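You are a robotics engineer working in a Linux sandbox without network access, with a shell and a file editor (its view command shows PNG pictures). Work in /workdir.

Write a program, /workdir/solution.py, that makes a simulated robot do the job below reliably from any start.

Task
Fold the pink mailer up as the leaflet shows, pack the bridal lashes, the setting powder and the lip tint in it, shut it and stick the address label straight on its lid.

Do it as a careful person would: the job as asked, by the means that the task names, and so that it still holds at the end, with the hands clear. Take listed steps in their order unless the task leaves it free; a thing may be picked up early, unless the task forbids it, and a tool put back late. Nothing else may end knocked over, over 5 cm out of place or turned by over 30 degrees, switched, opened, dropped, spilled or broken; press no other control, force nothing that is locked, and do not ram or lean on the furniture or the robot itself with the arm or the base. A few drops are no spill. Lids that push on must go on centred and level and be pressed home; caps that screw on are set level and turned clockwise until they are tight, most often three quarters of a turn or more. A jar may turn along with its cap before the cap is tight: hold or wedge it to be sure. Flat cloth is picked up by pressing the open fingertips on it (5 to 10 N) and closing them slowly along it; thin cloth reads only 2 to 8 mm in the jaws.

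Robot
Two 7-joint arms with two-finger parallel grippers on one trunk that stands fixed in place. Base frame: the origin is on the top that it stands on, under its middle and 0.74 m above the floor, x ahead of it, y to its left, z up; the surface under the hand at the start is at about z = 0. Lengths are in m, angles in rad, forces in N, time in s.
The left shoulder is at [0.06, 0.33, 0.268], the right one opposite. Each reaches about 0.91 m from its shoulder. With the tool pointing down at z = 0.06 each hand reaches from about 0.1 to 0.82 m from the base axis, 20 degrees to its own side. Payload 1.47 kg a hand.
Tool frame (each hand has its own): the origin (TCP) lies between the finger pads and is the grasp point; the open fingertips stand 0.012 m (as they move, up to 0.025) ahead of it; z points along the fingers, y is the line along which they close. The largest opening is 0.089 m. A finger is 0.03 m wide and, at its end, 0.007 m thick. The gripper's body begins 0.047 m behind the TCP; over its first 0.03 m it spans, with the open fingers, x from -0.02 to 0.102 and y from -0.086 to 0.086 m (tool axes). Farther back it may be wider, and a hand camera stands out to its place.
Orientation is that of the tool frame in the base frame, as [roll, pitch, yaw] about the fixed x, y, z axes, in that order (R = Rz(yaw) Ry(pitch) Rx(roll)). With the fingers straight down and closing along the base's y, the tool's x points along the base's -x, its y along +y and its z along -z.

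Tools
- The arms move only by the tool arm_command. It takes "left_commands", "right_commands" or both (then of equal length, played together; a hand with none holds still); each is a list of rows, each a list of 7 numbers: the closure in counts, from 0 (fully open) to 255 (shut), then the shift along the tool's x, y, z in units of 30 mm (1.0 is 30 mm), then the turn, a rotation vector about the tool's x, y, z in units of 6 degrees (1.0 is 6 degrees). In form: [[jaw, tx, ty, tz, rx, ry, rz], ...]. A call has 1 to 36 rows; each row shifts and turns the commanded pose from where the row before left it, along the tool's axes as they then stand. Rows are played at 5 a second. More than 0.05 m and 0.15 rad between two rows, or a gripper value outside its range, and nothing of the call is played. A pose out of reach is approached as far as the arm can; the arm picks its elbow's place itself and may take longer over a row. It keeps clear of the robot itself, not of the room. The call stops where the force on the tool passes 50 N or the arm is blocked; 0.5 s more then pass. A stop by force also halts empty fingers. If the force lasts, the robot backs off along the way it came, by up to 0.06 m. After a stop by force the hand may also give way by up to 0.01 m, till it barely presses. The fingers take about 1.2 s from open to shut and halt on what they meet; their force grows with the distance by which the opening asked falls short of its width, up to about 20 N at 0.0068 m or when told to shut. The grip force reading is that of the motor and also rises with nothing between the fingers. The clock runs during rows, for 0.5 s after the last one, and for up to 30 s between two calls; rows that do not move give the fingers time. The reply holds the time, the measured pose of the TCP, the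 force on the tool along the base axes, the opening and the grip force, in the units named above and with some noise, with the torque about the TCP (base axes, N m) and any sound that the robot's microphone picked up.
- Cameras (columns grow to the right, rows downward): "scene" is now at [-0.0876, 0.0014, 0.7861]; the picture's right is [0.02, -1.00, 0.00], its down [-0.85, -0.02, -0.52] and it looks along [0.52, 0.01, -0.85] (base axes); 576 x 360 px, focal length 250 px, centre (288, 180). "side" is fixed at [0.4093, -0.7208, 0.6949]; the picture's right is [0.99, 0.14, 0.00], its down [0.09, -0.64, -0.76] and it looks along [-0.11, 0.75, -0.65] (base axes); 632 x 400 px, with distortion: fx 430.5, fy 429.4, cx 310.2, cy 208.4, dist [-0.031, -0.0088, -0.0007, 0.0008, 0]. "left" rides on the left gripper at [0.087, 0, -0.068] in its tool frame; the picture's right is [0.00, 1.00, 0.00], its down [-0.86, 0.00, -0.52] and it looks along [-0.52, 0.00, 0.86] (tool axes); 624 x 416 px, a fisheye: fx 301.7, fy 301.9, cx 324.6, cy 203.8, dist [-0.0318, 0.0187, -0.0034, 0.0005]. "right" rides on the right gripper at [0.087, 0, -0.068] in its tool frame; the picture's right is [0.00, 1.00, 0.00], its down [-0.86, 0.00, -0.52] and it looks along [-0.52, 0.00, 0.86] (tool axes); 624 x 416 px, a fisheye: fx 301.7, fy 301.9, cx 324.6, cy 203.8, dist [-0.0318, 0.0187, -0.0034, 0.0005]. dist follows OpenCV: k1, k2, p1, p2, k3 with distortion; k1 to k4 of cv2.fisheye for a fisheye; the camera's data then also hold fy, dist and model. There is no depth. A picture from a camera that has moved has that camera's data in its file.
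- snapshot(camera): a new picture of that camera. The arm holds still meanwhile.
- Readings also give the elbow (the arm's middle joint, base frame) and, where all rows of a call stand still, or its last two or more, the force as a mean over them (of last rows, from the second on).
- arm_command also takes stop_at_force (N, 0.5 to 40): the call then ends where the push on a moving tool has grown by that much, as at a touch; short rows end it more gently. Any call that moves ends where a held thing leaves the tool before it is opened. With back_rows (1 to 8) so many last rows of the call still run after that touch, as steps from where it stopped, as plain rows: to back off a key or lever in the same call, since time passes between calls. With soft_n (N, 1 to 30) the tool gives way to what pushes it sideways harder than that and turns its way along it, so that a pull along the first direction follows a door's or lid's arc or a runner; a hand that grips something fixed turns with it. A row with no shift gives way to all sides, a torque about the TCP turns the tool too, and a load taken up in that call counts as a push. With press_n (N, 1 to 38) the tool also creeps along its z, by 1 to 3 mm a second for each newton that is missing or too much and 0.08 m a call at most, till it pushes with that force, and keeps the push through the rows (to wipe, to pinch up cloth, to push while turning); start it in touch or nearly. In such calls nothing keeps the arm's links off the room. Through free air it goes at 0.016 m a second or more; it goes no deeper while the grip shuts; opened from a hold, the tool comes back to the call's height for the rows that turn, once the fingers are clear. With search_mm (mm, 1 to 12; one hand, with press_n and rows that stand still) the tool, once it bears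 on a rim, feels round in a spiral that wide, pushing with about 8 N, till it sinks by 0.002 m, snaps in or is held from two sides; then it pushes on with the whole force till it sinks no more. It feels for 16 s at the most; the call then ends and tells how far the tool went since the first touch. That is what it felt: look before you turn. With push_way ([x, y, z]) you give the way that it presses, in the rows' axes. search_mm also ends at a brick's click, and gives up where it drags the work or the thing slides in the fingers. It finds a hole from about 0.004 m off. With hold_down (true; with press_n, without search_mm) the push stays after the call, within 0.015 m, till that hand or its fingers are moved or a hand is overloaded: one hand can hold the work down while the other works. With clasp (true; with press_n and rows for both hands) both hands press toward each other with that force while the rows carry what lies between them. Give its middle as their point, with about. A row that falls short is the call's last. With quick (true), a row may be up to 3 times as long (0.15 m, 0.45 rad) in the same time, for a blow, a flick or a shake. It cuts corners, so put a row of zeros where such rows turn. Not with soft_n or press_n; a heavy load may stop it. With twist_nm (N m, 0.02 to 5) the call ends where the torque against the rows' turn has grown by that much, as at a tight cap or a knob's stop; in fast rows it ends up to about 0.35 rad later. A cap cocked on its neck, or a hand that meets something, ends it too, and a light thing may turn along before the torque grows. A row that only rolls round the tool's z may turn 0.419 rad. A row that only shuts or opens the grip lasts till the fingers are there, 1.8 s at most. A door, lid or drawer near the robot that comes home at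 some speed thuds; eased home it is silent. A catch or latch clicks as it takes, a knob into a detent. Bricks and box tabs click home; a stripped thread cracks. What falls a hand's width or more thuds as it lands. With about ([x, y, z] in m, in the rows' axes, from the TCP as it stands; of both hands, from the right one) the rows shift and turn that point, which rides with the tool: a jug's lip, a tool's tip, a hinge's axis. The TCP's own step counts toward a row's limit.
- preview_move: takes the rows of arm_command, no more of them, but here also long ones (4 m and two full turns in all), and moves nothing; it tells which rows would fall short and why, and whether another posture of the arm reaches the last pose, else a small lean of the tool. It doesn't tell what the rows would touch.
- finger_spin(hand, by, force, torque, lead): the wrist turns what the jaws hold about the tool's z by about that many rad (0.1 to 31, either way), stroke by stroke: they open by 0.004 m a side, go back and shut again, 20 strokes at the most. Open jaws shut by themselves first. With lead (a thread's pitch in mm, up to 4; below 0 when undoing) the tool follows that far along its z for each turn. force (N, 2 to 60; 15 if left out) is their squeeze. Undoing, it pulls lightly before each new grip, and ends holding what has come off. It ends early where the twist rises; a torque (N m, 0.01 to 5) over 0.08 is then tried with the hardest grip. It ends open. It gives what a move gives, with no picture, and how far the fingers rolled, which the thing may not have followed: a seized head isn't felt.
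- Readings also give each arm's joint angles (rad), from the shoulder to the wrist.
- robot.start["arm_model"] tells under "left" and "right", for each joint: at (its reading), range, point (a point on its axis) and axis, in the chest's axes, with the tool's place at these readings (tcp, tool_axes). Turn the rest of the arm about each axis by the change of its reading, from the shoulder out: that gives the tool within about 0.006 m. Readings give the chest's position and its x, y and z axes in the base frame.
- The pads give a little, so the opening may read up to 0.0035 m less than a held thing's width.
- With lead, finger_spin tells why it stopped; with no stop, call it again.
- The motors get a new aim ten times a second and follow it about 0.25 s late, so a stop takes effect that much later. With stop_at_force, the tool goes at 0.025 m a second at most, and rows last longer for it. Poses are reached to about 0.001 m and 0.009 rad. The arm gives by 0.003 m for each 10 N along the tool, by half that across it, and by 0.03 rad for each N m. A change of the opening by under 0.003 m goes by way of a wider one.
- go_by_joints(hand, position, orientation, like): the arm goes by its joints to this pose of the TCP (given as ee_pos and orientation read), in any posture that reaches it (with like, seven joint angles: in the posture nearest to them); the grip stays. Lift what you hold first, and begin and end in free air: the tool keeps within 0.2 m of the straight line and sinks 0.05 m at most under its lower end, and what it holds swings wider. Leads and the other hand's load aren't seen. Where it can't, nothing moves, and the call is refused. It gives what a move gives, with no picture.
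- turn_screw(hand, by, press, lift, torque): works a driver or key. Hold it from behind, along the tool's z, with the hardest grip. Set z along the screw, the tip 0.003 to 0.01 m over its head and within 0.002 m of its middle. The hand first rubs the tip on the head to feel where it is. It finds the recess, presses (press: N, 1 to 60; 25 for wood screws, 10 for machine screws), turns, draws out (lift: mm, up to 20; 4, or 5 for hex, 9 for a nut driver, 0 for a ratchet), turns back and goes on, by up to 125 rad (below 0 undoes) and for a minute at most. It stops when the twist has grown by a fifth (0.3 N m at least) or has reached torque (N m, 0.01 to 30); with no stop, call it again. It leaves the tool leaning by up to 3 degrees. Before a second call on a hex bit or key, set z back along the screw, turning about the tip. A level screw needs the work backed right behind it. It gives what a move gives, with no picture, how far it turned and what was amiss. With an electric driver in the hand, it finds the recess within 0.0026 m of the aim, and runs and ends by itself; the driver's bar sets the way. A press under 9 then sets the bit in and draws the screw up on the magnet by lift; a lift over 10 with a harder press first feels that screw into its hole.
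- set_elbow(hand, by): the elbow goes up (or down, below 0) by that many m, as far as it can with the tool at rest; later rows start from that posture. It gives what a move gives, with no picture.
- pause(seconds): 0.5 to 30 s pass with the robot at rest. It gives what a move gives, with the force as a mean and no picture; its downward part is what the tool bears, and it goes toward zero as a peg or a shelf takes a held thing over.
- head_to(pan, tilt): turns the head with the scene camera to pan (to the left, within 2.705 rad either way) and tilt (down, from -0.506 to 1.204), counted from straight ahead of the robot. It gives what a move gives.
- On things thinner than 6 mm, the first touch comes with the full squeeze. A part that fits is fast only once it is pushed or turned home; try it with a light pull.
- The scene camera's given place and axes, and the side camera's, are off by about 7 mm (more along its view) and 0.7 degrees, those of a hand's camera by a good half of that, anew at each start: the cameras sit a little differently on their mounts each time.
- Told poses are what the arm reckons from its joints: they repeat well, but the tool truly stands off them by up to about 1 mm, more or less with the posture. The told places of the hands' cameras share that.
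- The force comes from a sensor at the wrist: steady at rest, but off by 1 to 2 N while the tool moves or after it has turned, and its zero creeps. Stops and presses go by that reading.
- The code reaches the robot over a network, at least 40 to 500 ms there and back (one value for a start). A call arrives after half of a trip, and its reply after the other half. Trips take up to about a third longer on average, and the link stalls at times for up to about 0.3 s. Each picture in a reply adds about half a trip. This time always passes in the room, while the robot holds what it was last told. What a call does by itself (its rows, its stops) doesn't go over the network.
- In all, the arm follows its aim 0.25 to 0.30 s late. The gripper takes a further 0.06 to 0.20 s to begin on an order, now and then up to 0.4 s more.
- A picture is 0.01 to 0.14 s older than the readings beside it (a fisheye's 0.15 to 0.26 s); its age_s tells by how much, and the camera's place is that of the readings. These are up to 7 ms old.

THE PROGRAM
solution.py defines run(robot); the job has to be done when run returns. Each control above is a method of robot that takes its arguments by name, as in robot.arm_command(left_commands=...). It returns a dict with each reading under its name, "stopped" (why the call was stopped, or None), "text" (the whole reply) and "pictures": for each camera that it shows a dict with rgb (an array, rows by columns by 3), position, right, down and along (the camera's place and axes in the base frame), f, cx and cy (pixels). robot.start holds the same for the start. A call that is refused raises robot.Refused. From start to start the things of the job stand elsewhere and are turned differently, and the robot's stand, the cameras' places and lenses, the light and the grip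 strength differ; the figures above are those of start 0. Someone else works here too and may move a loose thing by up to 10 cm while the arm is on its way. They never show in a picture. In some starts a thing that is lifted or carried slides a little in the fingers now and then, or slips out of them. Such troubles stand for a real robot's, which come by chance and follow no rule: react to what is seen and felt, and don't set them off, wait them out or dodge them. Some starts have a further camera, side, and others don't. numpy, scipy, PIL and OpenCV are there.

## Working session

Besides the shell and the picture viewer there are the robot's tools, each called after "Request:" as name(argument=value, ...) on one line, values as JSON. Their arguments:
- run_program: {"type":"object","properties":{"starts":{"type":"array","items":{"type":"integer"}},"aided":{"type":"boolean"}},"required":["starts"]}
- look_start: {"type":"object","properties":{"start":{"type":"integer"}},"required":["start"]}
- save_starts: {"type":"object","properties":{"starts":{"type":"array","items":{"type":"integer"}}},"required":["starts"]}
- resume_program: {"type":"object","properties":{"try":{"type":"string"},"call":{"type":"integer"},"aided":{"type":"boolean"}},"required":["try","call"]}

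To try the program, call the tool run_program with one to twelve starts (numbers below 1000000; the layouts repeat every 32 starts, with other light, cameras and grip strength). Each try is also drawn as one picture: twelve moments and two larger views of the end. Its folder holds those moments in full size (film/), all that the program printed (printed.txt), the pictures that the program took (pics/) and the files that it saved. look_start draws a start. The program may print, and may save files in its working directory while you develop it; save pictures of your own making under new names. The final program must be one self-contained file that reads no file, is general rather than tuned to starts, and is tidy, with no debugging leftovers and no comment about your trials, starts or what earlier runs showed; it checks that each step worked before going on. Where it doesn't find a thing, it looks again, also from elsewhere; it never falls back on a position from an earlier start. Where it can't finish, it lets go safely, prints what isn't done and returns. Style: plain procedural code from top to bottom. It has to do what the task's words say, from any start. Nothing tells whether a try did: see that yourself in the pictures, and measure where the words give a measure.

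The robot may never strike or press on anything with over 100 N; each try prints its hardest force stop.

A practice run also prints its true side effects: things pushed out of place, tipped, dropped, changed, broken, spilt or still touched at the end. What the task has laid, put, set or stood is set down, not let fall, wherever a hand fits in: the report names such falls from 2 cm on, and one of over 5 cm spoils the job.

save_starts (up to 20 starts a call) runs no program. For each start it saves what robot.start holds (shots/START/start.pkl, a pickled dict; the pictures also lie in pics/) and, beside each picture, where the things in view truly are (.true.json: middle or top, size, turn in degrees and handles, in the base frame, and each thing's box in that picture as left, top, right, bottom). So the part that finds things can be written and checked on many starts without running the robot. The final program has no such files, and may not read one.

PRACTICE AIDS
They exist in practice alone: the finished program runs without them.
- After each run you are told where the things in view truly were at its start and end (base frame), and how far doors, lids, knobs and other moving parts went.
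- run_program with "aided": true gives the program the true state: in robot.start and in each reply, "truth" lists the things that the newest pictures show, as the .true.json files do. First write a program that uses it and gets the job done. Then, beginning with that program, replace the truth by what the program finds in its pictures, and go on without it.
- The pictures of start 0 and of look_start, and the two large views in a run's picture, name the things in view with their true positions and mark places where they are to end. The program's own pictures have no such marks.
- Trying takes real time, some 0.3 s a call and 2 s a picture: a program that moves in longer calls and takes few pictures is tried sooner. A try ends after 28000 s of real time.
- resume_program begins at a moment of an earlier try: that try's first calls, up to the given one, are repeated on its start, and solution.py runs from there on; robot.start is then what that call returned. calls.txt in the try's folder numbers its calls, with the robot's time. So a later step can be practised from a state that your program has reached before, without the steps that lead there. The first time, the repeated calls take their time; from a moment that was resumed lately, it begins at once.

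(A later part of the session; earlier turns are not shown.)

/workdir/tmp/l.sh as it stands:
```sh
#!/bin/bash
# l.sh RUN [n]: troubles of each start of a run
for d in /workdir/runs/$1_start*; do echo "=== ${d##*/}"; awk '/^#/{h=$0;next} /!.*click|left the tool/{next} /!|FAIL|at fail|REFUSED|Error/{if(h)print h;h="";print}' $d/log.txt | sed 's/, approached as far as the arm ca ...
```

Request:
run_program(starts=[2,13,24,6,9,19], aided=true)

```text
start 2: the program ran to its end; ended at 711 s after 358 calls; force stops 0; side effects: none; picture: runs/091_start2/film.png
truly, at the start (base frame, m): pink mailer middle [0.22, -0.011, 0.002], turned 83.0 degrees; bridal lashes middle [0.332, -0.477, 0.013], turned 1.0 degrees; pink mailer inside top [0.216, -0.011, 0.003], turned 83.0 degrees; setting powder middle [0.329, -0.321, 0.013], turned 1.0 degrees; lip tint middle [0.33, -0.399, 0.014], turned 1.0 degrees; address label middle [0.285, 0.375, 0.076], turned 126.0 degrees; order tray middle [0.33, -0.397, 0.006], turned 1.0 degrees; pink mailer front wall middle [0.305, -0.021, 0.002], turned to 0.0 degrees (shut 90.0, open 0.0); pink mailer right front ear middle [0.317, 0.091, 0.002], turned to -0.0 degrees (shut 90.0, open 0.0); pink mailer left front ear middle [0.291, -0.133, 0.002], turned to -0.0 degrees (shut 90.0, open 0.0); pink mailer right outer wall middle [0.235, 0.116, 0.002], turned to -0.0 degrees (shut 90.0, open 0.0); pink mailer left outer wall middle [0.205, -0.138, 0.002], turned to -0.0 degrees (shut 90.0, open 0.0); pink mailer right wall top middle [0.24, 0.153, 0.002], turned to -0.0 degrees (shut 90.0, open 0.0); pink mailer left inner wall middle [0.196, -0.213, 0.002], turned to -0.0 degrees (shut 90.0, open 0.0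); pink mailer left wall top middle [0.201, -0.176, 0.002], turned to -0.0 degrees (shut 90.0, open 0.0); pink mailer right inner wall middle [0.244, 0.19, 0.002], turned to -0.0 degrees (shut 90.0, open 0.0)
truly, at the end (base frame, m): pink mailer middle [0.336, 0.023, 0.002], turned 101.0 degrees; bridal lashes middle [0.332, 0.021, 0.029], turned 101.0 degrees; pink mailer inside top [0.332, 0.023, 0.003], turned 101.0 degrees; setting powder middle [0.332, 0.022, 0.012], turned -79.0 degrees; lip tint middle [0.331, 0.02, 0.047], turned 101.0 degrees; address label middle [0.331, 0.029, 0.071], turned 102.0 degrees; pink mailer right wall top middle [0.319, 0.112, 0.071], turned to 84.9 degrees (shut 90.0, open 0.0); pink mailer left wall top middle [0.354, -0.065, 0.071], turned to 83.2 degrees (shut 90.0, open 0.0); label feeder middle [0.236, 0.339, 0.038], turned 126.0 degrees; pink mailer right front ear middle [0.348, 0.117, 0.035], turned to 90.0 degrees (shut 90.0, open 0.0); pink mailer right outer wall middle [0.318, 0.115, 0.036], turned to 89.6 degrees (shut 90.0, open 0.0); pink mailer left outer wall middle [0.354, -0.068, 0.036], turned to 89.7 degrees (shut 90.0, open 0.0); pink mailer left back ear middle [0.326, -0.07, 0.034], turned to 90.0 degrees (shut 90.0, open 0.0); pink mailer left inner wall middle [0.353, -0.061, 0.038], turned to 96.1 degrees (shut 90.0, open 0.0); pink mailer right inner wall middle [0.32, 0.108, 0.038], turned to 94.5 degrees (shut 90.0, open 0.0); pink mailer left lid wing middle [0.35, -0.052, 0.044], turned to 102.3 degrees (shut 90.0, open 0.0)
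truly, parts that move: pink mailer front wall turns from 90 (shut) to 0 (open) degrees: 0 at the start, 0 to 137.5 on the way, 89.3 at the end; pink mailer right front ear turns from 90 (shut) to 0 (open) degrees: -0 at the start, -5.2 to 163.1 on the way, 90 at the end; pink mailer left front ear turns from 90 (shut) to 0 (open) degrees: -0 at the start, -5.2 to 165.6 on the way, 90 at the end; pink mailer right outer wall turns from 90 (shut) to 0 (open) degrees: -0 at the start, -0 to 90.3 on the way, 89.6 at the end; pink mailer left outer wall turns from 90 (shut) to 0 (open) degrees: -0 at the start, -0 to 90.4 on the way, 89.7 at the end; pink mailer right wall top turns from 90 (shut) to 0 (open) degrees: -0 at the start, -0 to 87.2 on the way, 84.9 at the end; pink mailer left inner wall turns from 90 (shut) to 0 (open) degrees: -0 at the start, -0 to 107.4 on the way, 96.1 at the end; pink mailer left wall top turns from 90 (shut) to 0 (open) degrees: -0 at the start, -0 to 86.6 on the way, 83.2 at the end
The mailer is folded, packed, shut and labelled.

start 13: the program ran to its end; ended at 652 s after 364 calls; force stops 0; side effects: none; picture: runs/091_start13/film.png
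truly, at the start (base frame, m): pink mailer middle [0.26, 0.021, 0.002], turned 75.0 degrees; bridal lashes middle [0.34, -0.339, 0.013], turned 91.0 degrees; pink mailer inside top [0.256, 0.022, 0.003], turned 75.0 degrees; setting powder middle [0.184, -0.342, 0.013], turned 91.0 degrees; lip tint middle [0.262, -0.341, 0.014], turned 91.0 degrees; address label middle [0.276, 0.324, 0.076], turned 107.0 degrees; pink mailer front wall middle [0.343, -0.001, 0.002], turned to -0.0 degrees (shut 90.0, open 0.0); pink mailer right front ear middle [0.371, 0.108, 0.002], turned to -0.0 degrees (shut 90.0, open 0.0); pink mailer left front ear middle [0.313, -0.11, 0.002], turned to 0.0 degrees (shut 90.0, open 0.0); pink mailer right outer wall middle [0.293, 0.145, 0.002], turned to -0.0 degrees (shut 90.0, open 0.0); pink mailer right wall top middle [0.303, 0.181, 0.002], turned to 0.0 degrees (shut 90.0, open 0.0); pink mailer right inner wall middle [0.312, 0.217, 0.002], turned to 0.0 degrees (shut 90.0, open 0.0); order tray middle [0.26, -0.341, 0.006], turned 91.0 degrees; pink mailer left outer wall middle [0.227, -0.103, 0.002], turned to 0.0 degrees (shut 90.0, open 0.0); pink mailer back wall middle [0.177, 0.043, 0.002], turned to 0.0 degrees (shut 90.0, open 0.0); pink mailer left wall top middle [0.218, -0.139, 0.002], turned to 0.0 degrees (shut 90.0, open 0.0)
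truly, at the end (base frame, m): pink mailer middle [0.34, -0.031, 0.002], turned 107.0 degrees; bridal lashes middle [0.337, -0.034, 0.029], turned -72.0 degrees; pink mailer inside top [0.336, -0.032, 0.003], turned 107.0 degrees; setting powder middle [0.333, -0.033, 0.012], turned 107.0 degrees; lip tint middle [0.337, -0.036, 0.047], turned -72.0 degrees; address label middle [0.334, -0.027, 0.07], turned 109.0 degrees; pink mailer right wall top middle [0.313, 0.056, 0.071], turned to 90.1 degrees (shut 90.0, open 0.0); pink mailer left wall top middle [0.366, -0.117, 0.071], turned to 89.3 degrees (shut 90.0, open 0.0); label feeder middle [0.218, 0.306, 0.038], turned 107.0 degrees; pink mailer right front ear middle [0.341, 0.064, 0.035], turned to 89.8 degrees (shut 90.0, open 0.0); pink mailer right outer wall middle [0.312, 0.059, 0.036], turned to 89.6 degrees (shut 90.0, open 0.0); pink mailer left back ear middle [0.339, -0.125, 0.034], turned to 89.7 degrees (shut 90.0, open 0.0); order tray middle [0.26, -0.341, 0.006], turned 91.0 degrees; pink mailer left outer wall middle [0.367, -0.12, 0.036], turned to 89.6 degrees (shut 90.0, open 0.0); pink mailer right inner wall middle [0.314, 0.052, 0.037], turned to 89.3 degrees (shut 90.0, open 0.0); pink mailer right lid wing middle [0.315, 0.042, 0.044], turned to 102.2 degrees (shut 90.0, open 0.0)
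truly, parts that move: pink mailer front wall turns from 90 (shut) to 0 (open) degrees: -0 at the start, -0 to 137.4 on the way, 89.3 at the end; pink mailer right front ear turns from 90 (shut) to 0 (open) degrees: -0 at the start, -5 to 163.3 on the way, 89.8 at the end; pink mailer left front ear turns from 90 (shut) to 0 (open) degrees: 0 at the start, -5 to 165.6 on the way, 89.7 at the end; pink mailer right outer wall turns from 90 (shut) to 0 (open) degrees: -0 at the start, -0 to 90.4 on the way, 89.6 at the end; pink mailer right wall top turns from 90 (shut) to 0 (open) degrees: 0 at the start, 0 to 92.4 on the way, 90.1 at the end; pink mailer right inner wall turns from 90 (shut) to 0 (open) degrees: 0 at the start, 0 to 108.7 on the way, 89.3 at the end; pink mailer left outer wall turns from 90 (shut) to 0 (open) degrees: 0 at the start, 0 to 90.4 on the way, 89.6 at the end; pink mailer back wall turns from 90 (shut) to 0 (open) degrees: 0 at the start, 0 to 159.5 on the way, 91.1 at the end
The mailer is folded, packed, shut and labelled.

start 24: the program ran to its end; ended at 353 s after 181 calls; force stops 0; side effects: none; picture: runs/091_start24/film.png
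truly, at the start (base frame, m): pink mailer middle [0.185, 0.027, 0.002], turned 93.0 degrees; bridal lashes middle [0.269, -0.284, 0.013], turned -178.0 degrees; pink mailer inside top [0.181, 0.027, 0.003], turned 93.0 degrees; setting powder middle [0.274, -0.44, 0.013], turned -178.0 degrees; lip tint middle [0.272, -0.362, 0.014], turned -178.0 degrees; address label middle [0.288, 0.402, 0.076], turned 83.0 degrees; order tray middle [0.272, -0.364, 0.006], turned -178.0 degrees; pink mailer front wall middle [0.271, 0.032, 0.002], turned to 0.0 degrees (shut 90.0, open 0.0); pink mailer left front ear middle [0.276, -0.081, 0.002], turned to -0.0 degrees (shut 90.0, open 0.0); pink mailer left inner wall middle [0.196, -0.176, 0.002], turned to -0.0 degrees (shut 90.0, open 0.0); pink mailer right front ear middle [0.263, 0.144, 0.002], turned to -0.0 degrees (shut 90.0, open 0.0); pink mailer left wall top middle [0.194, -0.139, 0.002], turned to -0.0 degrees (shut 90.0, open 0.0); pink mailer left outer wall middle [0.192, -0.101, 0.002], turned to -0.0 degrees (shut 90.0, open 0.0)
truly, at the end (base frame, m): pink mailer middle [0.354, 0.157, 0.002], turned 83.0 degrees; bridal lashes middle [0.269, -0.284, 0.013], turned -178.0 degrees; pink mailer inside top [0.35, 0.157, 0.003], turned 83.0 degrees; setting powder middle [0.274, -0.44, 0.013], turned -178.0 degrees; lip tint middle [0.272, -0.362, 0.014], turned -178.0 degrees; address label middle [0.288, 0.402, 0.076], turned 83.0 degrees; pink mailer right lid wing middle [0.267, 0.276, 0.105], turned to -1.1 degrees (shut 90.0, open 0.0); pink mailer left lid wing middle [0.24, 0.063, 0.106], turned to 1.0 degrees (shut 90.0, open 0.0); label feeder middle [0.227, 0.41, 0.038], turned 83.0 degrees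; pink mailer left inner wall middle [0.328, -0.045, 0.002], turned to -0.0 degrees (shut 90.0, open 0.0); pink mailer right inner wall middle [0.38, 0.358, 0.002], turned to -0.0 degrees (shut 90.0, open 0.0); pink mailer right back ear middle [0.3, 0.275, 0.031], turned to -23.4 degrees (shut 90.0, open 0.0); pink mailer right wall top middle [0.375, 0.321, 0.002], turned to -0.0 degrees (shut 90.0, open 0.0); pink mailer left wall top middle [0.332, -0.008, 0.002], turned to 0.0 degrees (shut 90.0, open 0.0); pink mailer left front ear middle [0.377, 0.065, 0.038], turned to 96.5 degrees (shut 90.0, open 0.0); pink mailer right front ear middle [0.425, 0.261, 0.034], turned to -0.9 degrees (shut 90.0, open 0.0)
truly, parts that move: pink mailer front wall turns from 90 (shut) to 0 (open) degrees: 0 at the start, 0 to 137.3 on the way, 80.8 at the end; pink mailer left front ear turns from 90 (shut) to 0 (open) degrees: -0 at the start, -4.9 to 162.4 on the way, 96.5 at the end; pink mailer left inner wall turns from 90 (shut) to 0 (open) degrees: -0 at the start, -0 to -0 on the way, -0 at the end; pink mailer right front ear turns from 90 (shut) to 0 (open) degrees: -0 at the start, -4.9 to -0 on the way, -0.9 at the end; pink mailer left wall top turns from 90 (shut) to 0 (open) degrees: -0 at the start, -0 to -0 on the way, 0 at the end; pink mailer left outer wall turns from 90 (shut) to 0 (open) degrees: -0 at the start, -0 to 1.2 on the way, 0.2 at the end; pink mailer right inner wall turns from 90 (shut) to 0 (open) degrees: -0 at the start, -0 to -0 on the way, -0 at the end; pink mailer right wall top turns from 90 (shut) to 0 (open) degrees: -0 at the start, -0 to -0 on the way, -0 at the end
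Trying to lock one side: an arm could not get to its place.
Trying to lock one side: an arm could not get to its place.
Trying to lock one side: a hand was stopped on its way.
Not done: lock one side, lock the other side, pack the setting powder, pack the bridal lashes, pack the lip tint, fold one wing, fold the other wing, bend the tuck flap, shut the lid, make room for the label, take the label, lay the label on, press the label down.

start 6: the program ran to its end; ended at 281 s after 146 calls; force stops 0; side effects: none; picture: runs/091_start6/film.png
truly, at the start (base frame, m): pink mailer middle [0.113, 0.135, 0.002], turned -86.0 degrees; bridal lashes middle [0.197, 0.425, 0.013], turned -85.0 degrees; pink mailer inside top [0.117, 0.135, 0.003], turned -86.0 degrees; setting powder middle [0.352, 0.439, 0.013], turned -85.0 degrees; lip tint middle [0.274, 0.432, 0.014], turned -85.0 degrees; address label middle [0.073, -0.189, 0.076], turned -85.0 degrees; leaflet middle [0.557, 0.137, 0.133], turned -89.0 degrees; pink mailer tuck flap middle [0.364, 0.151, 0.002], turned to -0.0 degrees (shut 90.0, open 0.0); folded pyjama top middle [0.325, 0.722, 0.031], turned -90.0 degrees; pink mailer right lid wing middle [0.29, 0.039, 0.002], turned to 0.0 degrees (shut 90.0, open 0.0); folded pyjama top middle [0.322, 0.716, 0.01], turned -91.0 degrees; pink mailer lid middle [0.283, 0.146, 0.002], turned to -0.0 degrees (shut 90.0, open 0.0); pink mailer right back ear middle [0.205, 0.028, 0.002], turned to 0.0 degrees (shut 90.0, open 0.0); shorts middle [0.608, -0.231, 0.028], its own corners (two of the hem, then the upper outer ends) [[0.533, -0.239, 0.001], [0.623, -0.138, 0.002], [0.573, -0.181, 0.023], [0.707, -0.192, 0.001]], the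 middle of its top edge [0.669, -0.177, 0.017], 20% lying open; pink mailer back wall middle [0.199, 0.14, 0.002], turned to -0.0 degrees (shut 90.0, open 0.0); pink mailer left lid wing middle [0.275, 0.253, 0.002], turned to 0.0 degrees (shut 90.0, open 0.0)
truly, at the end (base frame, m): pink mailer middle [0.221, 0.066, 0.002], turned -70.0 degrees; bridal lashes middle [0.197, 0.425, 0.013], turned -85.0 degrees; pink mailer inside top [0.225, 0.067, 0.003], turned -70.0 degrees; setting powder middle [0.352, 0.439, 0.013], turned -85.0 degrees; lip tint middle [0.274, 0.432, 0.014], turned -85.0 degrees; address label middle [0.073, -0.189, 0.076], turned -85.0 degrees; pink mailer left lid wing middle [0.312, 0.213, 0.085], turned to 0.2 degrees (shut 90.0, open 0.0); pink mailer tuck flap middle [0.4, 0.131, 0.145], turned to 5.8 degrees (shut 90.0, open 0.0); label feeder middle [0.133, -0.183, 0.038], turned -85.0 degrees; pink mailer left back ear middle [0.253, 0.197, 0.025], turned to 0.2 degrees (shut 90.0, open 0.0); pink mailer right inner wall middle [0.291, -0.125, 0.002], turned to -0.0 degrees (shut 90.0, open 0.0); pink mailer right front ear middle [0.206, -0.06, 0.034], turned to -1.1 degrees (shut 90.0, open 0.0); pink mailer lid middle [0.349, 0.112, 0.085], turned to 0.4 degrees (shut 90.0, open 0.0); pink mailer right wall top middle [0.278, -0.09, 0.002], turned to -0.0 degrees (shut 90.0, open 0.0); order tray middle [0.276, 0.432, 0.006], turned -85.0 degrees; pink mailer left inner wall middle [0.152, 0.256, 0.002], turned to -0.0 degrees (shut 90.0, open 0.0)
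truly, parts that move: pink mailer tuck flap turns from 90 (shut) to 0 (open) degrees: -0 at the start, -26.2 to 112.8 on the way, 5.8 at the end; pink mailer right lid wing turns from 90 (shut) to 0 (open) degrees: 0 at the start, 0 to 0.7 on the way, 0.7 at the end; pink mailer lid turns from 90 (shut) to 0 (open) degrees: -0 at the start, -0 to 8.8 on the way, 0.4 at the end; pink mailer right back ear turns from 90 (shut) to 0 (open) degrees: 0 at the start, 0 to 1.4 on the way, 1.2 at the end; pink mailer back wall turns from 90 (shut) to 0 (open) degrees: -0 at the start, -0.1 to 95.8 on the way, 44.7 at the end; pink mailer left lid wing turns from 90 (shut) to 0 (open) degrees: 0 at the start, 0 to 0.2 on the way, 0.2 at the end; pink mailer left back ear turns from 90 (shut) to 0 (open) degrees: 0 at the start, 0 to 0.2 on the way, 0.2 at the end; pink mailer left inner wall turns from 90 (shut) to 0 (open) degrees: -0 at the start, -0 to -0 on the way, -0 at the end
Trying to raise the back wall: a hand was stopped on its way.
Trying to raise the back wall: a hand was stopped on its way.
Trying to raise the back wall: a hand was stopped on its way.
Not done: raise the back wall, lock one side, lock the other side, pack the setting powder, pack the bridal lashes, pack the lip tint, fold one wing, fold the other wing, bend the tuck flap, shut the lid, make room for the label, take the label, lay the label on, press the label down.

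start 9: the program ran to its end; ended at 413 s after 206 calls; force stops 0; side effects: none; picture: runs/091_start9/film.png
truly, at the start (base frame, m): pink mailer middle [0.108, -0.166, 0.002], turned -79.0 degrees; bridal lashes middle [0.029, 0.188, 0.013], turned -90.0 degrees; pink mailer inside top [0.112, -0.165, 0.003], turned -79.0 degrees; setting powder middle [0.185, 0.188, 0.013], turned -90.0 degrees; lip tint middle [0.107, 0.188, 0.014], turned -90.0 degrees; address label middle [0.022, -0.465, 0.076], turned -110.0 degrees; leaflet middle [0.572, -0.113, 0.133], turned -100.0 degrees; pink mailer tuck flap middle [0.355, -0.118, 0.002], turned to -0.0 degrees (shut 90.0, open 0.0); pink mailer lid middle [0.276, -0.134, 0.002], turned to -0.0 degrees (shut 90.0, open 0.0); pink mailer left lid wing middle [0.255, -0.028, 0.002], turned to 0.0 degrees (shut 90.0, open 0.0); pink mailer right lid wing middle [0.296, -0.239, 0.002], turned to 0.0 degrees (shut 90.0, open 0.0); shorts middle [0.608, -0.531, 0.028], its own corners (two of the hem, then the upper outer ends) [[0.533, -0.538, 0.001], [0.624, -0.438, 0.002], [0.573, -0.481, 0.023], [0.708, -0.492, 0.001]], the middle of its top edge [0.669, -0.477, 0.017], 20% lying open; folded shorts middle [0.34, -0.748, 0.024], turned 0.0 degrees; pyjama top middle [0.629, 0.206, 0.035], its own corners (two of the hem, then the upper outer ends) [[0.653, 0.147, 0.001], [0.606, 0.197, 0.001], [0.639, 0.312, 0.001], [0.668, 0.231, 0.001]], the middle of its top edge [0.65, 0.222, 0.077], 17% lying open; folded shorts middle [0.34, -0.755, 0.008], turned 0.0 degrees; pink mailer back wall middle [0.193, -0.15, 0.002], turned to -0.0 degrees (shut 90.0, open 0.0)
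truly, at the end (base frame, m): pink mailer middle [0.244, -0.055, 0.002], turned -107.0 degrees; bridal lashes middle [0.029, 0.189, 0.013], turned -89.0 degrees; pink mailer inside top [0.248, -0.056, 0.003], turned -107.0 degrees; setting powder middle [0.185, 0.19, 0.013], turned -90.0 degrees; lip tint middle [0.107, 0.189, 0.014], turned -90.0 degrees; address label middle [0.022, -0.465, 0.076], turned -110.0 degrees; pink mailer right lid wing middle [0.342, -0.198, 0.084], turned to 0.1 degrees (shut 90.0, open 0.0); pink mailer left front ear middle [0.223, 0.07, 0.034], turned to -1.2 degrees (shut 90.0, open 0.0); pink mailer right back ear middle [0.282, -0.185, 0.025], turned to 0.0 degrees (shut 90.0, open 0.0); pink mailer left inner wall middle [0.305, 0.139, 0.002], turned to -0.0 degrees (shut 90.0, open 0.0); pink mailer left wall top middle [0.294, 0.104, 0.002], turned to -0.0 degrees (shut 90.0, open 0.0); pink mailer tuck flap middle [0.427, -0.112, 0.144], turned to 5.6 degrees (shut 90.0, open 0.0); pink mailer right inner wall middle [0.184, -0.248, 0.002], turned to -0.0 degrees (shut 90.0, open 0.0); pink mailer left lid wing middle [0.406, 0.007, 0.085], turned to 0.6 degrees (shut 90.0, open 0.0); pink mailer left outer wall middle [0.282, 0.067, 0.002], turned to 0.1 degrees (shut 90.0, open 0.0); pink mailer right wall top middle [0.195, -0.213, 0.002], turned to -0.0 degrees (shut 90.0, open 0.0)
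truly, parts that move: pink mailer tuck flap turns from 90 (shut) to 0 (open) degrees: -0 at the start, -26.5 to 110.6 on the way, 5.6 at the end; pink mailer lid turns from 90 (shut) to 0 (open) degrees: -0 at the start, -0 to 9.6 on the way, 0.2 at the end; pink mailer left lid wing turns from 90 (shut) to 0 (open) degrees: 0 at the start, 0 to 0.7 on the way, 0.6 at the end; pink mailer right lid wing turns from 90 (shut) to 0 (open) degrees: 0 at the start, 0 to 0.1 on the way, 0.1 at the end; pink mailer back wall turns from 90 (shut) to 0 (open) degrees: -0 at the start, -0.1 to 96 on the way, 44.4 at the end; pink mailer right back ear turns from 90 (shut) to 0 (open) degrees: 0 at the start, 0 to 0.1 on the way, 0 at the end; pink mailer right inner wall turns from 90 (shut) to 0 (open) degrees: -0 at the start, -0 to -0 on the way, -0 at the end; pink mailer right wall top turns from 90 (shut) to 0 (open) degrees: -0 at the start, -0 to -0 on the way, -0 at the end
Trying to raise the front wall: the front wall does not stand.
Trying to raise the front wall: the front wall does not stand.
Trying to raise the back wall: a hand was stopped on its way.
Trying to raise the back wall: a hand was stopped on its way.
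Trying to raise the back wall: a hand was stopped on its way.
Not done: raise the back wall, lock one side, lock the other side, pack the setting powder, pack the bridal lashes, pack the lip tint, fold one wing, fold the other wing, bend the tuck flap, shut the lid, make room for the label, take the label, lay the label on, press the label down.

start 19: the program ran to its end; ended at 344 s after 158 calls; force stops 0; side effects: none; picture: runs/091_start19/film.png
truly, at the start (base frame, m): pink mailer middle [0.111, 0.164, 0.002], turned -65.0 degrees; bridal lashes middle [0.013, 0.537, 0.013], turned -88.0 degrees; pink mailer inside top [0.115, 0.166, 0.003], turned -65.0 degrees; setting powder middle [0.169, 0.544, 0.013], turned -88.0 degrees; lip tint middle [0.091, 0.541, 0.014], turned -88.0 degrees; address label middle [0.039, -0.121, 0.076], turned -87.0 degrees; leaflet middle [0.537, 0.228, 0.133], turned -88.0 degrees; order tray middle [0.093, 0.541, 0.006], turned -88.0 degrees; pink mailer right lid wing middle [0.31, 0.14, 0.002], turned to 0.0 degrees (shut 90.0, open 0.0); pink mailer right back ear middle [0.236, 0.099, 0.002], turned to 0.0 degrees (shut 90.0, open 0.0); folded pyjama top middle [0.324, 0.772, 0.031], turned -90.0 degrees; folded pyjama top middle [0.321, 0.766, 0.01], turned -91.0 degrees; pink mailer right inner wall middle [0.198, -0.019, 0.002], turned to -0.0 degrees (shut 90.0, open 0.0); pink mailer right wall top middle [0.182, 0.014, 0.002], turned to -0.0 degrees (shut 90.0, open 0.0); pink mailer lid middle [0.265, 0.237, 0.002], turned to -0.0 degrees (shut 90.0, open 0.0); pink mailer tuck flap middle [0.338, 0.272, 0.002], turned to -0.0 degrees (shut 90.0, open 0.0)
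truly, at the end (base frame, m): pink mailer middle [0.216, 0.067, 0.002], turned -79.0 degrees; bridal lashes middle [0.013, 0.537, 0.013], turned -88.0 degrees; pink mailer inside top [0.22, 0.068, 0.003], turned -79.0 degrees; setting powder middle [0.169, 0.544, 0.013], turned -88.0 degrees; lip tint middle [0.091, 0.541, 0.014], turned -88.0 degrees; address label middle [0.032, -0.13, 0.076], turned -84.0 degrees; pink mailer left lid wing middle [0.328, 0.199, 0.085], turned to 0.2 degrees (shut 90.0, open 0.0); pink mailer right lid wing middle [0.369, -0.012, 0.085], turned to 1.1 degrees (shut 90.0, open 0.0); pink mailer right inner wall middle [0.256, -0.132, 0.002], turned to 0.1 degrees (shut 90.0, open 0.0); pink mailer left back ear middle [0.268, 0.192, 0.025], turned to 0.2 degrees (shut 90.0, open 0.0); pink mailer right front ear middle [0.181, -0.055, 0.034], turned to -1.1 degrees (shut 90.0, open 0.0); pink mailer right wall top middle [0.248, -0.096, 0.002], turned to 0.0 degrees (shut 90.0, open 0.0); pink mailer tuck flap middle [0.403, 0.104, 0.145], turned to 5.8 degrees (shut 90.0, open 0.0); pink mailer left inner wall middle [0.177, 0.266, 0.002], turned to -0.0 degrees (shut 90.0, open 0.0); pink mailer right back ear middle [0.311, -0.029, 0.025], turned to 1.1 degrees (shut 90.0, open 0.0); pink mailer left wall top middle [0.184, 0.23, 0.002], turned to 0.0 degrees (shut 90.0, open 0.0)
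truly, parts that move: pink mailer right lid wing turns from 90 (shut) to 0 (open) degrees: 0 at the start, 0 to 1.5 on the way, 1.1 at the end; pink mailer right back ear turns from 90 (shut) to 0 (open) degrees: 0 at the start, 0 to 1.4 on the way, 1.1 at the end; pink mailer right inner wall turns from 90 (shut) to 0 (open) degrees: -0 at the start, -0 to 0.1 on the way, 0.1 at the end; pink mailer right wall top turns from 90 (shut) to 0 (open) degrees: -0 at the start, -0 to 0.1 on the way, 0 at the end; pink mailer lid turns from 90 (shut) to 0 (open) degrees: -0 at the start, -0.1 to 9 on the way, 0.3 at the end; pink mailer tuck flap turns from 90 (shut) to 0 (open) degrees: -0 at the start, -26.2 to 113.8 on the way, 5.8 at the end; pink mailer left lid wing turns from 90 (shut) to 0 (open) degrees: 0 at the start, 0 to 0.2 on the way, 0.2 at the end; pink mailer left back ear turns from 90 (shut) to 0 (open) degrees: 0 at the start, 0 to 0.2 on the way, 0.2 at the end
Trying to crease the back wall: the card is not in the fingers.
Trying to raise the back wall: a hand was stopped on its way.
Trying to raise the back wall: a hand was stopped on its way.
Trying to raise the back wall: a hand was stopped on its way.
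Not done: raise the back wall, lock one side, lock the other side, pack the setting powder, pack the bridal lashes, pack the lip tint, fold one wing, fold the other wing, bend the tuck flap, shut the lid, make room for the label, take the label, lay the label on, press the label down.
```

```bash
cd /workdir; R=$(ls runs | tail -1 | cut -c1-3); echo $R; tmp/l.sh $R 7
```

```text
091
=== 091_start13
The mailer is folded, packed, shut and labelled.
=== 091_start19
# crease the back wall t28.2
  FAIL the card is not in the fingers check_grip:728 make_room:716
  at fail t117 L(-26,239,34)F(-9,10,3)o10.5 R(265,158,236)F(0,0,0)o88.4 tf=77/76 d=54.2,24.5,15.3 tilt=1
# raise the back wall t272.8
   ! t293 left hand out of reach (row 3: the arm would meet the robot's body; short by 0.007 m and 0.105 rad) push_back:909 
  FAIL a hand was stopped on its way push_back:909 
  at fail t293 L(-52,-58,38)F(0,0,0)o2.7 R(247,2,235)F(0,0,0)o88.4 fw=80/90 bw=45/48 d=0.5,-0.6,-0.3
=== 091_start2
The mailer is folded, packed, shut and labelled.
=== 091_start24
# lock one side t197.6
   ! t246 right hand out of reach (row 12: the arm would meet the other arm; short by 0.021 m and 0.07 rad) travel:271 right_back_wall:965
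  FAIL an arm could not get to its place travel:273 right_back_wall:965
  at fail t246 L(1,-52,40)F(0,0,2)o2.8 R(-55,223,184)F(0,-1,0)o0.0 fw=90/90 bw=77/87 l=-28/-25 tf=-1/-4 lbe=97/90 d=0,0.5,0.3
   ! t301 right hand out of reach (row 13: the arm would meet the other arm; short by 0.022 m and 0.07 rad) travel:271 right_back_wall:965
  FAIL an arm could not get to its place travel:273 right_back_wall:965
  at fail t301 L(0,-52,39)F(0,0,2)o2.8 R(-55,222,184)F(0,0,0)o0.0 fw=90/90 bw=75/87 l=-28/-25 tf=-1/-4 lfe=96/90 lbe=97/90 d=-0.4,0,-0.2
=== 091_start6
# raise the back wall t223.5
   ! t239 left hand out of reach (row 2: the arm would meet the robot's body; short by 0.003 m and 0.052 rad) push_back:909 
  FAIL a hand was stopped on its way push_back:909 
  at fail t239 L(-53,-59,38)F(2,2,0)o2.7 R(263,-44,236)F(-1,-2,2)o88.8 fw=80/90 bw=45/47 d=2.3,-1.6,-0.6 tilt=1
   ! t240 left hand out of reach (row 1: the arm would meet the robot's body; short by 0.003 m and 0.052 rad) withdraw:1302 
   ! t258 left hand out of reach (row 3: the arm would meet the robot's body; short by 0.007 m and 0.105 rad) push_back:909 
  FAIL a hand was stopped on its way push_back:909 
=== 091_start9
# raise the front wall t152.3
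  FAIL the front wall does not stand raise_front:803 
  at fail t221 L(-246,-38,234)F(0,0,1)o88.8 R(246,48,235)F(0,-1,0)o88.8  d=0.6,-1,-0.3
  FAIL the front wall does not stand raise_front:803 
  at fail t290 L(-248,-32,234)F(1,0,1)o88.8 R(247,41,234)F(0,-1,0)o88.8  d=0,-0.9,-0.5
# raise the back wall t359.0
   ! t373 right hand out of reach (row 3: the arm would meet the robot's body; short by 0.006 m and 0.087 rad) push_back:909 
```

```bash
cd /workdir && wc -l dev/*.py && cat dev/core.py
```

```text
   26 dev/arm.py
  306 dev/core.py
  101 dev/dbg.py
  130 dev/dry.py
  307 dev/fold.py
   61 dev/main.py
   18 dev/mk.py
   13 dev/off.py
  168 dev/room.py
  242 dev/see.py
  269 dev/shut.py
   46 dev/vis.py
 1687 total
import re
from collections import defaultdict
from contextlib import suppress

import cv2
import numpy as np
from scipy import ndimage
from scipy.spatial.transform import Rotation

HANDS = ('left', 'right')
SIDES = (1, -1)
LEFTWARD = {'left': 1, 'right': -1}
SHOULDER = {'left': np.array([60.0, 330.0, 268.0]), 'right': np.array([60.0, -330.0, 268.0])}
FINGERS_DOWN = np.diag([1.0, -1.0, -1.0])
UP = np.array([0.0, 0.0, 1.0])
OPEN = 88.8
TIP = (0, 0, 25)
ROOM_CORNER = np.array([-500, -800, 0])
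FRONT_CREASE, BACK_CREASE = np.array([0, -51.5, 1.5]), np.array([0, 51.5, 1.5])
HAND_BALLS = np.array([(0, 0, 8, 20), (0, 30, -35, 25), (0, -30, -35, 25), (0, 0, -75, 52), (-35, 0, -100, 30), (89, 0, -80, 28),
                       (0, 0, -160, 45), (0, 0, -240, 55)], float)
POWDER, LASHES, TINT, LABEL = 'setting powder', 'bridal lashes', 'lip tint', 'address label'
SIZE = {POWDER: (56, 56, 17), LASHES: (100, 50, 17), TINT: (105, 24, 19), LABEL: (89, 44, 0)}
TOP = {POWDER: 21, LASHES: 21, TINT: 23, LABEL: 76}

S = {'aim': {}, 'gap': {}, 'table': {}, 'things': {}, 'room': np.full((1, 1, 1), 99.0), 'packed': [], 'clicked': False,
     'carrier': None, 'load': None, 'labeller': None, 'retreat': None, 'reviewed': None}
M = defaultdict(float)


class Failed(Exception):
    pass


def expect(condition, trouble):
    if not condition:
        raise Failed(trouble)


# ---------------------------------------------------------------- geometry

def turn(axis, degrees):
    if isinstance(axis, str):
        axis = np.eye(3)['xyz'.index(axis)]
    return cv2.Rodrigues(np.radians(degrees) * np.array(axis, float))[0]


def heading(degrees):
    return np.array([np.cos(np.radians(degrees)), np.sin(np.radians(degrees)), 0.0])


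def bearing(vector):
    return np.degrees(np.arctan2(vector[..., 1], vector[..., 0]))


def wrap(degrees, period=360):
    return (degrees + period / 2) % period - period / 2


def mailer_place():
    return np.array([M['x'], M['y'], M['yaw']])


def mailer_axes():
    return turn('z', M['yaw'])


def to_base(points):
    return np.asarray(points, float) @ mailer_axes().T + (M['x'], M['y'], 0)


def to_mailer(points):
    return (np.asarray(points, float) - (M['x'], M['y'], 0)) @ mailer_axes()


def squared(yaw):
    """The nearest yaw at which the mailer lies square across the robot's front."""
    return yaw - wrap(yaw - 90, 180)


def hand_on(side):
    """The hand on the mailer's right (+1) or left (-1)."""
    return 'left' if side * heading(M['yaw'])[1] > 0 else 'right'


def side_of(hand):
    return 1 if hand_on(1) == hand else -1


def partner(hand):
    return HANDS[hand == 'left']


def nearer_hand(name):
    return HANDS[int(S['things'][name][0][1] < 0)]


def tool(azimuth, pitch=0, roll=0):
    """Tool axes with the camera toward the azimuth; pitch swings the fingers that way, roll to its left."""
    return turn('z', azimuth) @ FINGERS_DOWN @ turn('y', pitch) @ turn('x', roll)


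def at(point, axes, spot=TIP):
    """The pose that puts a spot of the tool on a point of the mailer's frame."""
    axes = mailer_axes() @ axes
    return to_base(point) - axes @ np.array(spot, float), axes


def swung(where, pivot, axis, degrees):
    """A pose turned about an axis of the mailer's frame."""
    rotation = mailer_axes() @ turn(axis, degrees) @ mailer_axes().T
    return to_base(pivot) + rotation @ (where[0] - to_base(pivot)), rotation @ where[1]


def ahead(gap):
    """How far the fingertips stand ahead of the TCP at an opening."""
    return np.sqrt(55 ** 2 - (gap / 2 - 9) ** 2) - 29.3


# ---------------------------------------------------------------- motion

def note(reply):
    S['reply'] = reply
    S['clicked'] |= 'click' in reply.get('text', '')
    return reply


def pose(hand):
    reply = S['reply']
    return 1000 * np.array(reply[hand + '_ee_pos']), Rotation.from_euler('xyz', reply[hand + '_orientation']).as_matrix()


def force(hand):
    return np.array(S['reply'].get(hand + '_mean force', S['reply'][hand + '_force']))


def opening(hand):
    return 1000 * S['reply'][hand + '_opening']


def wait(seconds):
    note(S['robot'].pause(seconds=seconds))


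def line(start, end, step=45.0, swing=0.14):
    shift = end[0] - start[0]
    spin = Rotation.from_matrix(start[1].T @ end[1]).as_rotvec()
    count = max(1, int(np.ceil(max(np.linalg.norm(shift) / step, np.linalg.norm(spin) / swing) - 1e-6)))
    return [(start[0] + shift * k / count, start[1] @ Rotation.from_rotvec(spin * k / count).as_matrix(), *end[2:])
            for k in range(1, count + 1)]


def play(ways, step=45.0, **options):
    """Moves the hands through their waypoints (position, axes[, opening]). Tells whether they got through."""
    paths, S['retreat'] = {}, None
    for hand, way in ways.items():
        paths[hand], gap = [], S['gap'][hand]
        for start, end in zip([S['aim'][hand]] + way, way):
            gap = end[2] if len(end) > 2 else gap
            paths[hand] += line(start, (*end[:2], gap), step)
    first, length = 0, max(len(path) for path in paths.values())
    while first < length:
        commands = {}
        for hand, path in paths.items():
            rows = commands[hand + '_commands'] = []
            for k in range(first, min(length, first + 36)):
                position, axes, S['gap'][hand] = path[min(k, len(path) - 1)]
                before, frame = S['aim'][hand]
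                rows.append([float(np.clip(255 * (1 - S['gap'][hand] / OPEN), 0, 255))]
                            + (frame.T @ (position - before) / 30).tolist()
                            + (Rotation.from_matrix(frame.T @ axes).as_rotvec(degrees=True) / 6).tolist())
                S['aim'][hand] = (position, axes)
        reply = note(S['robot'].arm_command(**commands, **options))
        cut = re.search(r'(?:stopped|out of reach).*?row (\d+)', reply['text'])
        first += int(cut.group(1)) if cut else 36
        if cut or reply['stopped']:
            settle(*HANDS if reply['stopped'] else paths)
            if 'left the tool' not in reply['text']:
                S['retreat'] = {hand: path[:first][::-1] for hand, path in paths.items()}
                return False
        elif 'press_n' in options:
            for hand in paths:
                S['aim'][hand] = shifted(pose(hand), -force(hand) / [2, 2, 3])
    return True


def move(ways, **options):
    expect(play(ways, **options), 'a hand was stopped on its way')


def shifted(where, by):
    return where[0] + np.array(by, float), where[1]


def nudge(hand, by, **options):
    return play({hand: [shifted(S['aim'][hand], by)]}, **options)


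def settle(*hands):
    """Takes the measured pose of hands in free air as their aim."""
    for hand in hands:
        S['aim'][hand] = pose(hand)


def wrist(where):
    return where[0] - 247 * where[1][:, 2]


def twist_and_lean(hand, where):
    """Splits an attitude into a turn about the vertical, within the wrist's range, and a lean."""
    along = where[1][:, 2]
    axis = np.cross(-UP, along)
    lean = axis / (np.linalg.norm(axis) + 1e-12) * np.arccos(np.clip(-along[2], -1, 1))
    ways = [where[0] - SHOULDER[hand], wrist(where) - SHOULDER[hand], Rotation.from_rotvec(-lean).apply(where[1][:, 0])]
    return np.unwrap(bearing(np.array(ways)) + (0, 17 * LEFTWARD[hand], 0), period=360)[-1], lean


def balls(where):
    return where[0] + HAND_BALLS[:, :3] @ where[1].T


def clearance(points):
    return ndimage.map_coordinates(S['room'], np.moveaxis(points - ROOM_CORNER, -1, 0) / 10, order=1, mode='nearest')


def spare_reach(hand, wrists):
    distance = np.linalg.norm(wrists - SHOULDER[hand], axis=-1)
    return np.minimum(distance - 222, 655 - distance)


def spare(hand, where):
    return min(spare_reach(hand, wrist(where)), *clearance(balls(where)) - HAND_BALLS[:, 3])


def clear_of(other, where):
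    """The pose, shifted level as far as it takes to keep clear of the other hand."""
    away = (balls(where) - balls(other)).mean(0) * [1, 1, 0]
    for shift in range(0, 150, 5):
        moved = shifted(where, shift * away / np.linalg.norm(away))
        if (np.linalg.norm(balls(moved)[:, None] - balls(other), axis=2) - HAND_BALLS[:, 3] - HAND_BALLS[:, 3:]).min() > 25:
            break
    return moved


def route(hand, goal, height, other=None):
    """Waypoints up to a height that clears the mailer, across round the arm's own base, and down to the goal."""
    start, foot = S['aim'][hand], SHOULDER[hand] * [1, 1, 0]
    ends = [np.hstack([where[0] - foot, bearing(where[0] - foot), *twist_and_lean(hand, where)]) for where in (start, goal)]
    wound = ends[0][3] + LEFTWARD[hand] * np.clip(np.degrees(S['reply'][hand + '_joint angles'][6]), -90, 90)
    ends[0][4] = wound + wrap(ends[0][4] - wound)
    change, nearest = ends[1] - ends[0], min(225, *(np.hypot(*end[:2]) for end in ends))
    count = max(np.linalg.norm(change[:3]) / 42, abs(change[3]) / 10, np.linalg.norm([np.radians(change[4]), *change[5:]]) / 0.13)
    card = to_base(np.vstack([outline[1] for outline in folded(M).values()]))
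    across = []
    for x, y, z, way, twist, *lean in np.linspace(*ends, 2 + int(count)):
        where = foot + max(np.hypot(x, y), nearest) * heading(way) + z * UP, Rotation.from_rotvec(lean).as_matrix() @ tool(twist)
        for centre, radius in zip(balls(where), HAND_BALLS[:, 3] + 10):
            under = card[np.linalg.norm((card - centre)[:, :2], axis=1) < radius, 2]
            height = max(height, under.max(initial=0) + radius + z - centre[2])
        across.append(where)
    across = [(np.maximum(position, (-np.inf, -np.inf, height)), axes) for position, axes in across]
    for k, where in enumerate(across[1:-1], 1):
        out = heading(bearing(where[0] - foot))
        where = shifted(where, out * max(range(-120, 81, 10), key=lambda by: min(spare(hand, shifted(where, by * out)), 15) - abs(by) / 8))
        across[k] = clear_of(other, where) if other else where
    return across[:1] + [(*where, *goal[2:]) for where in across[1:]] + [goal]


def travel(goals, height=130):
    idle = [S['aim'][hand] for hand in HANDS if hand not in goals]
    done = play({hand: route(hand, goal, height, *idle) for hand, goal in goals.items()})
    settle(*goals)
    expect(done, 'an arm could not get to its place')


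def straighten(hand):
    """Untwists an arm whose upper link has wound round on the way."""
    joints = S['reply'][hand + '_joint angles']
    if abs(joints[2]) > 0.6:
        position, axes = pose(hand)
        radial = np.radians(bearing(wrist((position, axes)) - SHOULDER[hand]))
        twist, mirror = radial - np.radians(twist_and_lean(hand, (position, axes))[0]), -LEFTWARD[hand]
        like = [mirror * radial, joints[1] * np.cos(joints[2]), 0, joints[3], 0, joints[5], mirror * twist]
        note(S['robot'].go_by_joints(hand=hand, position=(position / 1000).tolist(), like=like,
                                     orientation=Rotation.from_matrix(axes).as_euler('xyz').tolist()))
        settle(hand)


def hold(hand, against=(0, 0, 0), push=30):
    """Presses the card down under the fingertips, by stages, leaning against the push to come."""
    wanted, stiffness = force(hand) + mailer_axes() @ against + push * UP, 3
    for _ in range(16):
        excess = force(hand) - wanted
        if abs(excess).max() < 3.5:
            break
        step = np.clip(excess / (4, 4, stiffness), -2.5, 2.5)
        move({hand: [shifted(S['aim'][hand], step)] * 3})
        if step[2] < -2:
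            stiffness = max(stiffness, (wanted + excess - force(hand))[2] / step[2])
    expect(excess[2] > -push / 2, 'the fingers found nothing to press on')


def let_up(hand, by=20):
    play({hand: [shifted(pose(hand), UP * by)]})
    settle(hand)
```

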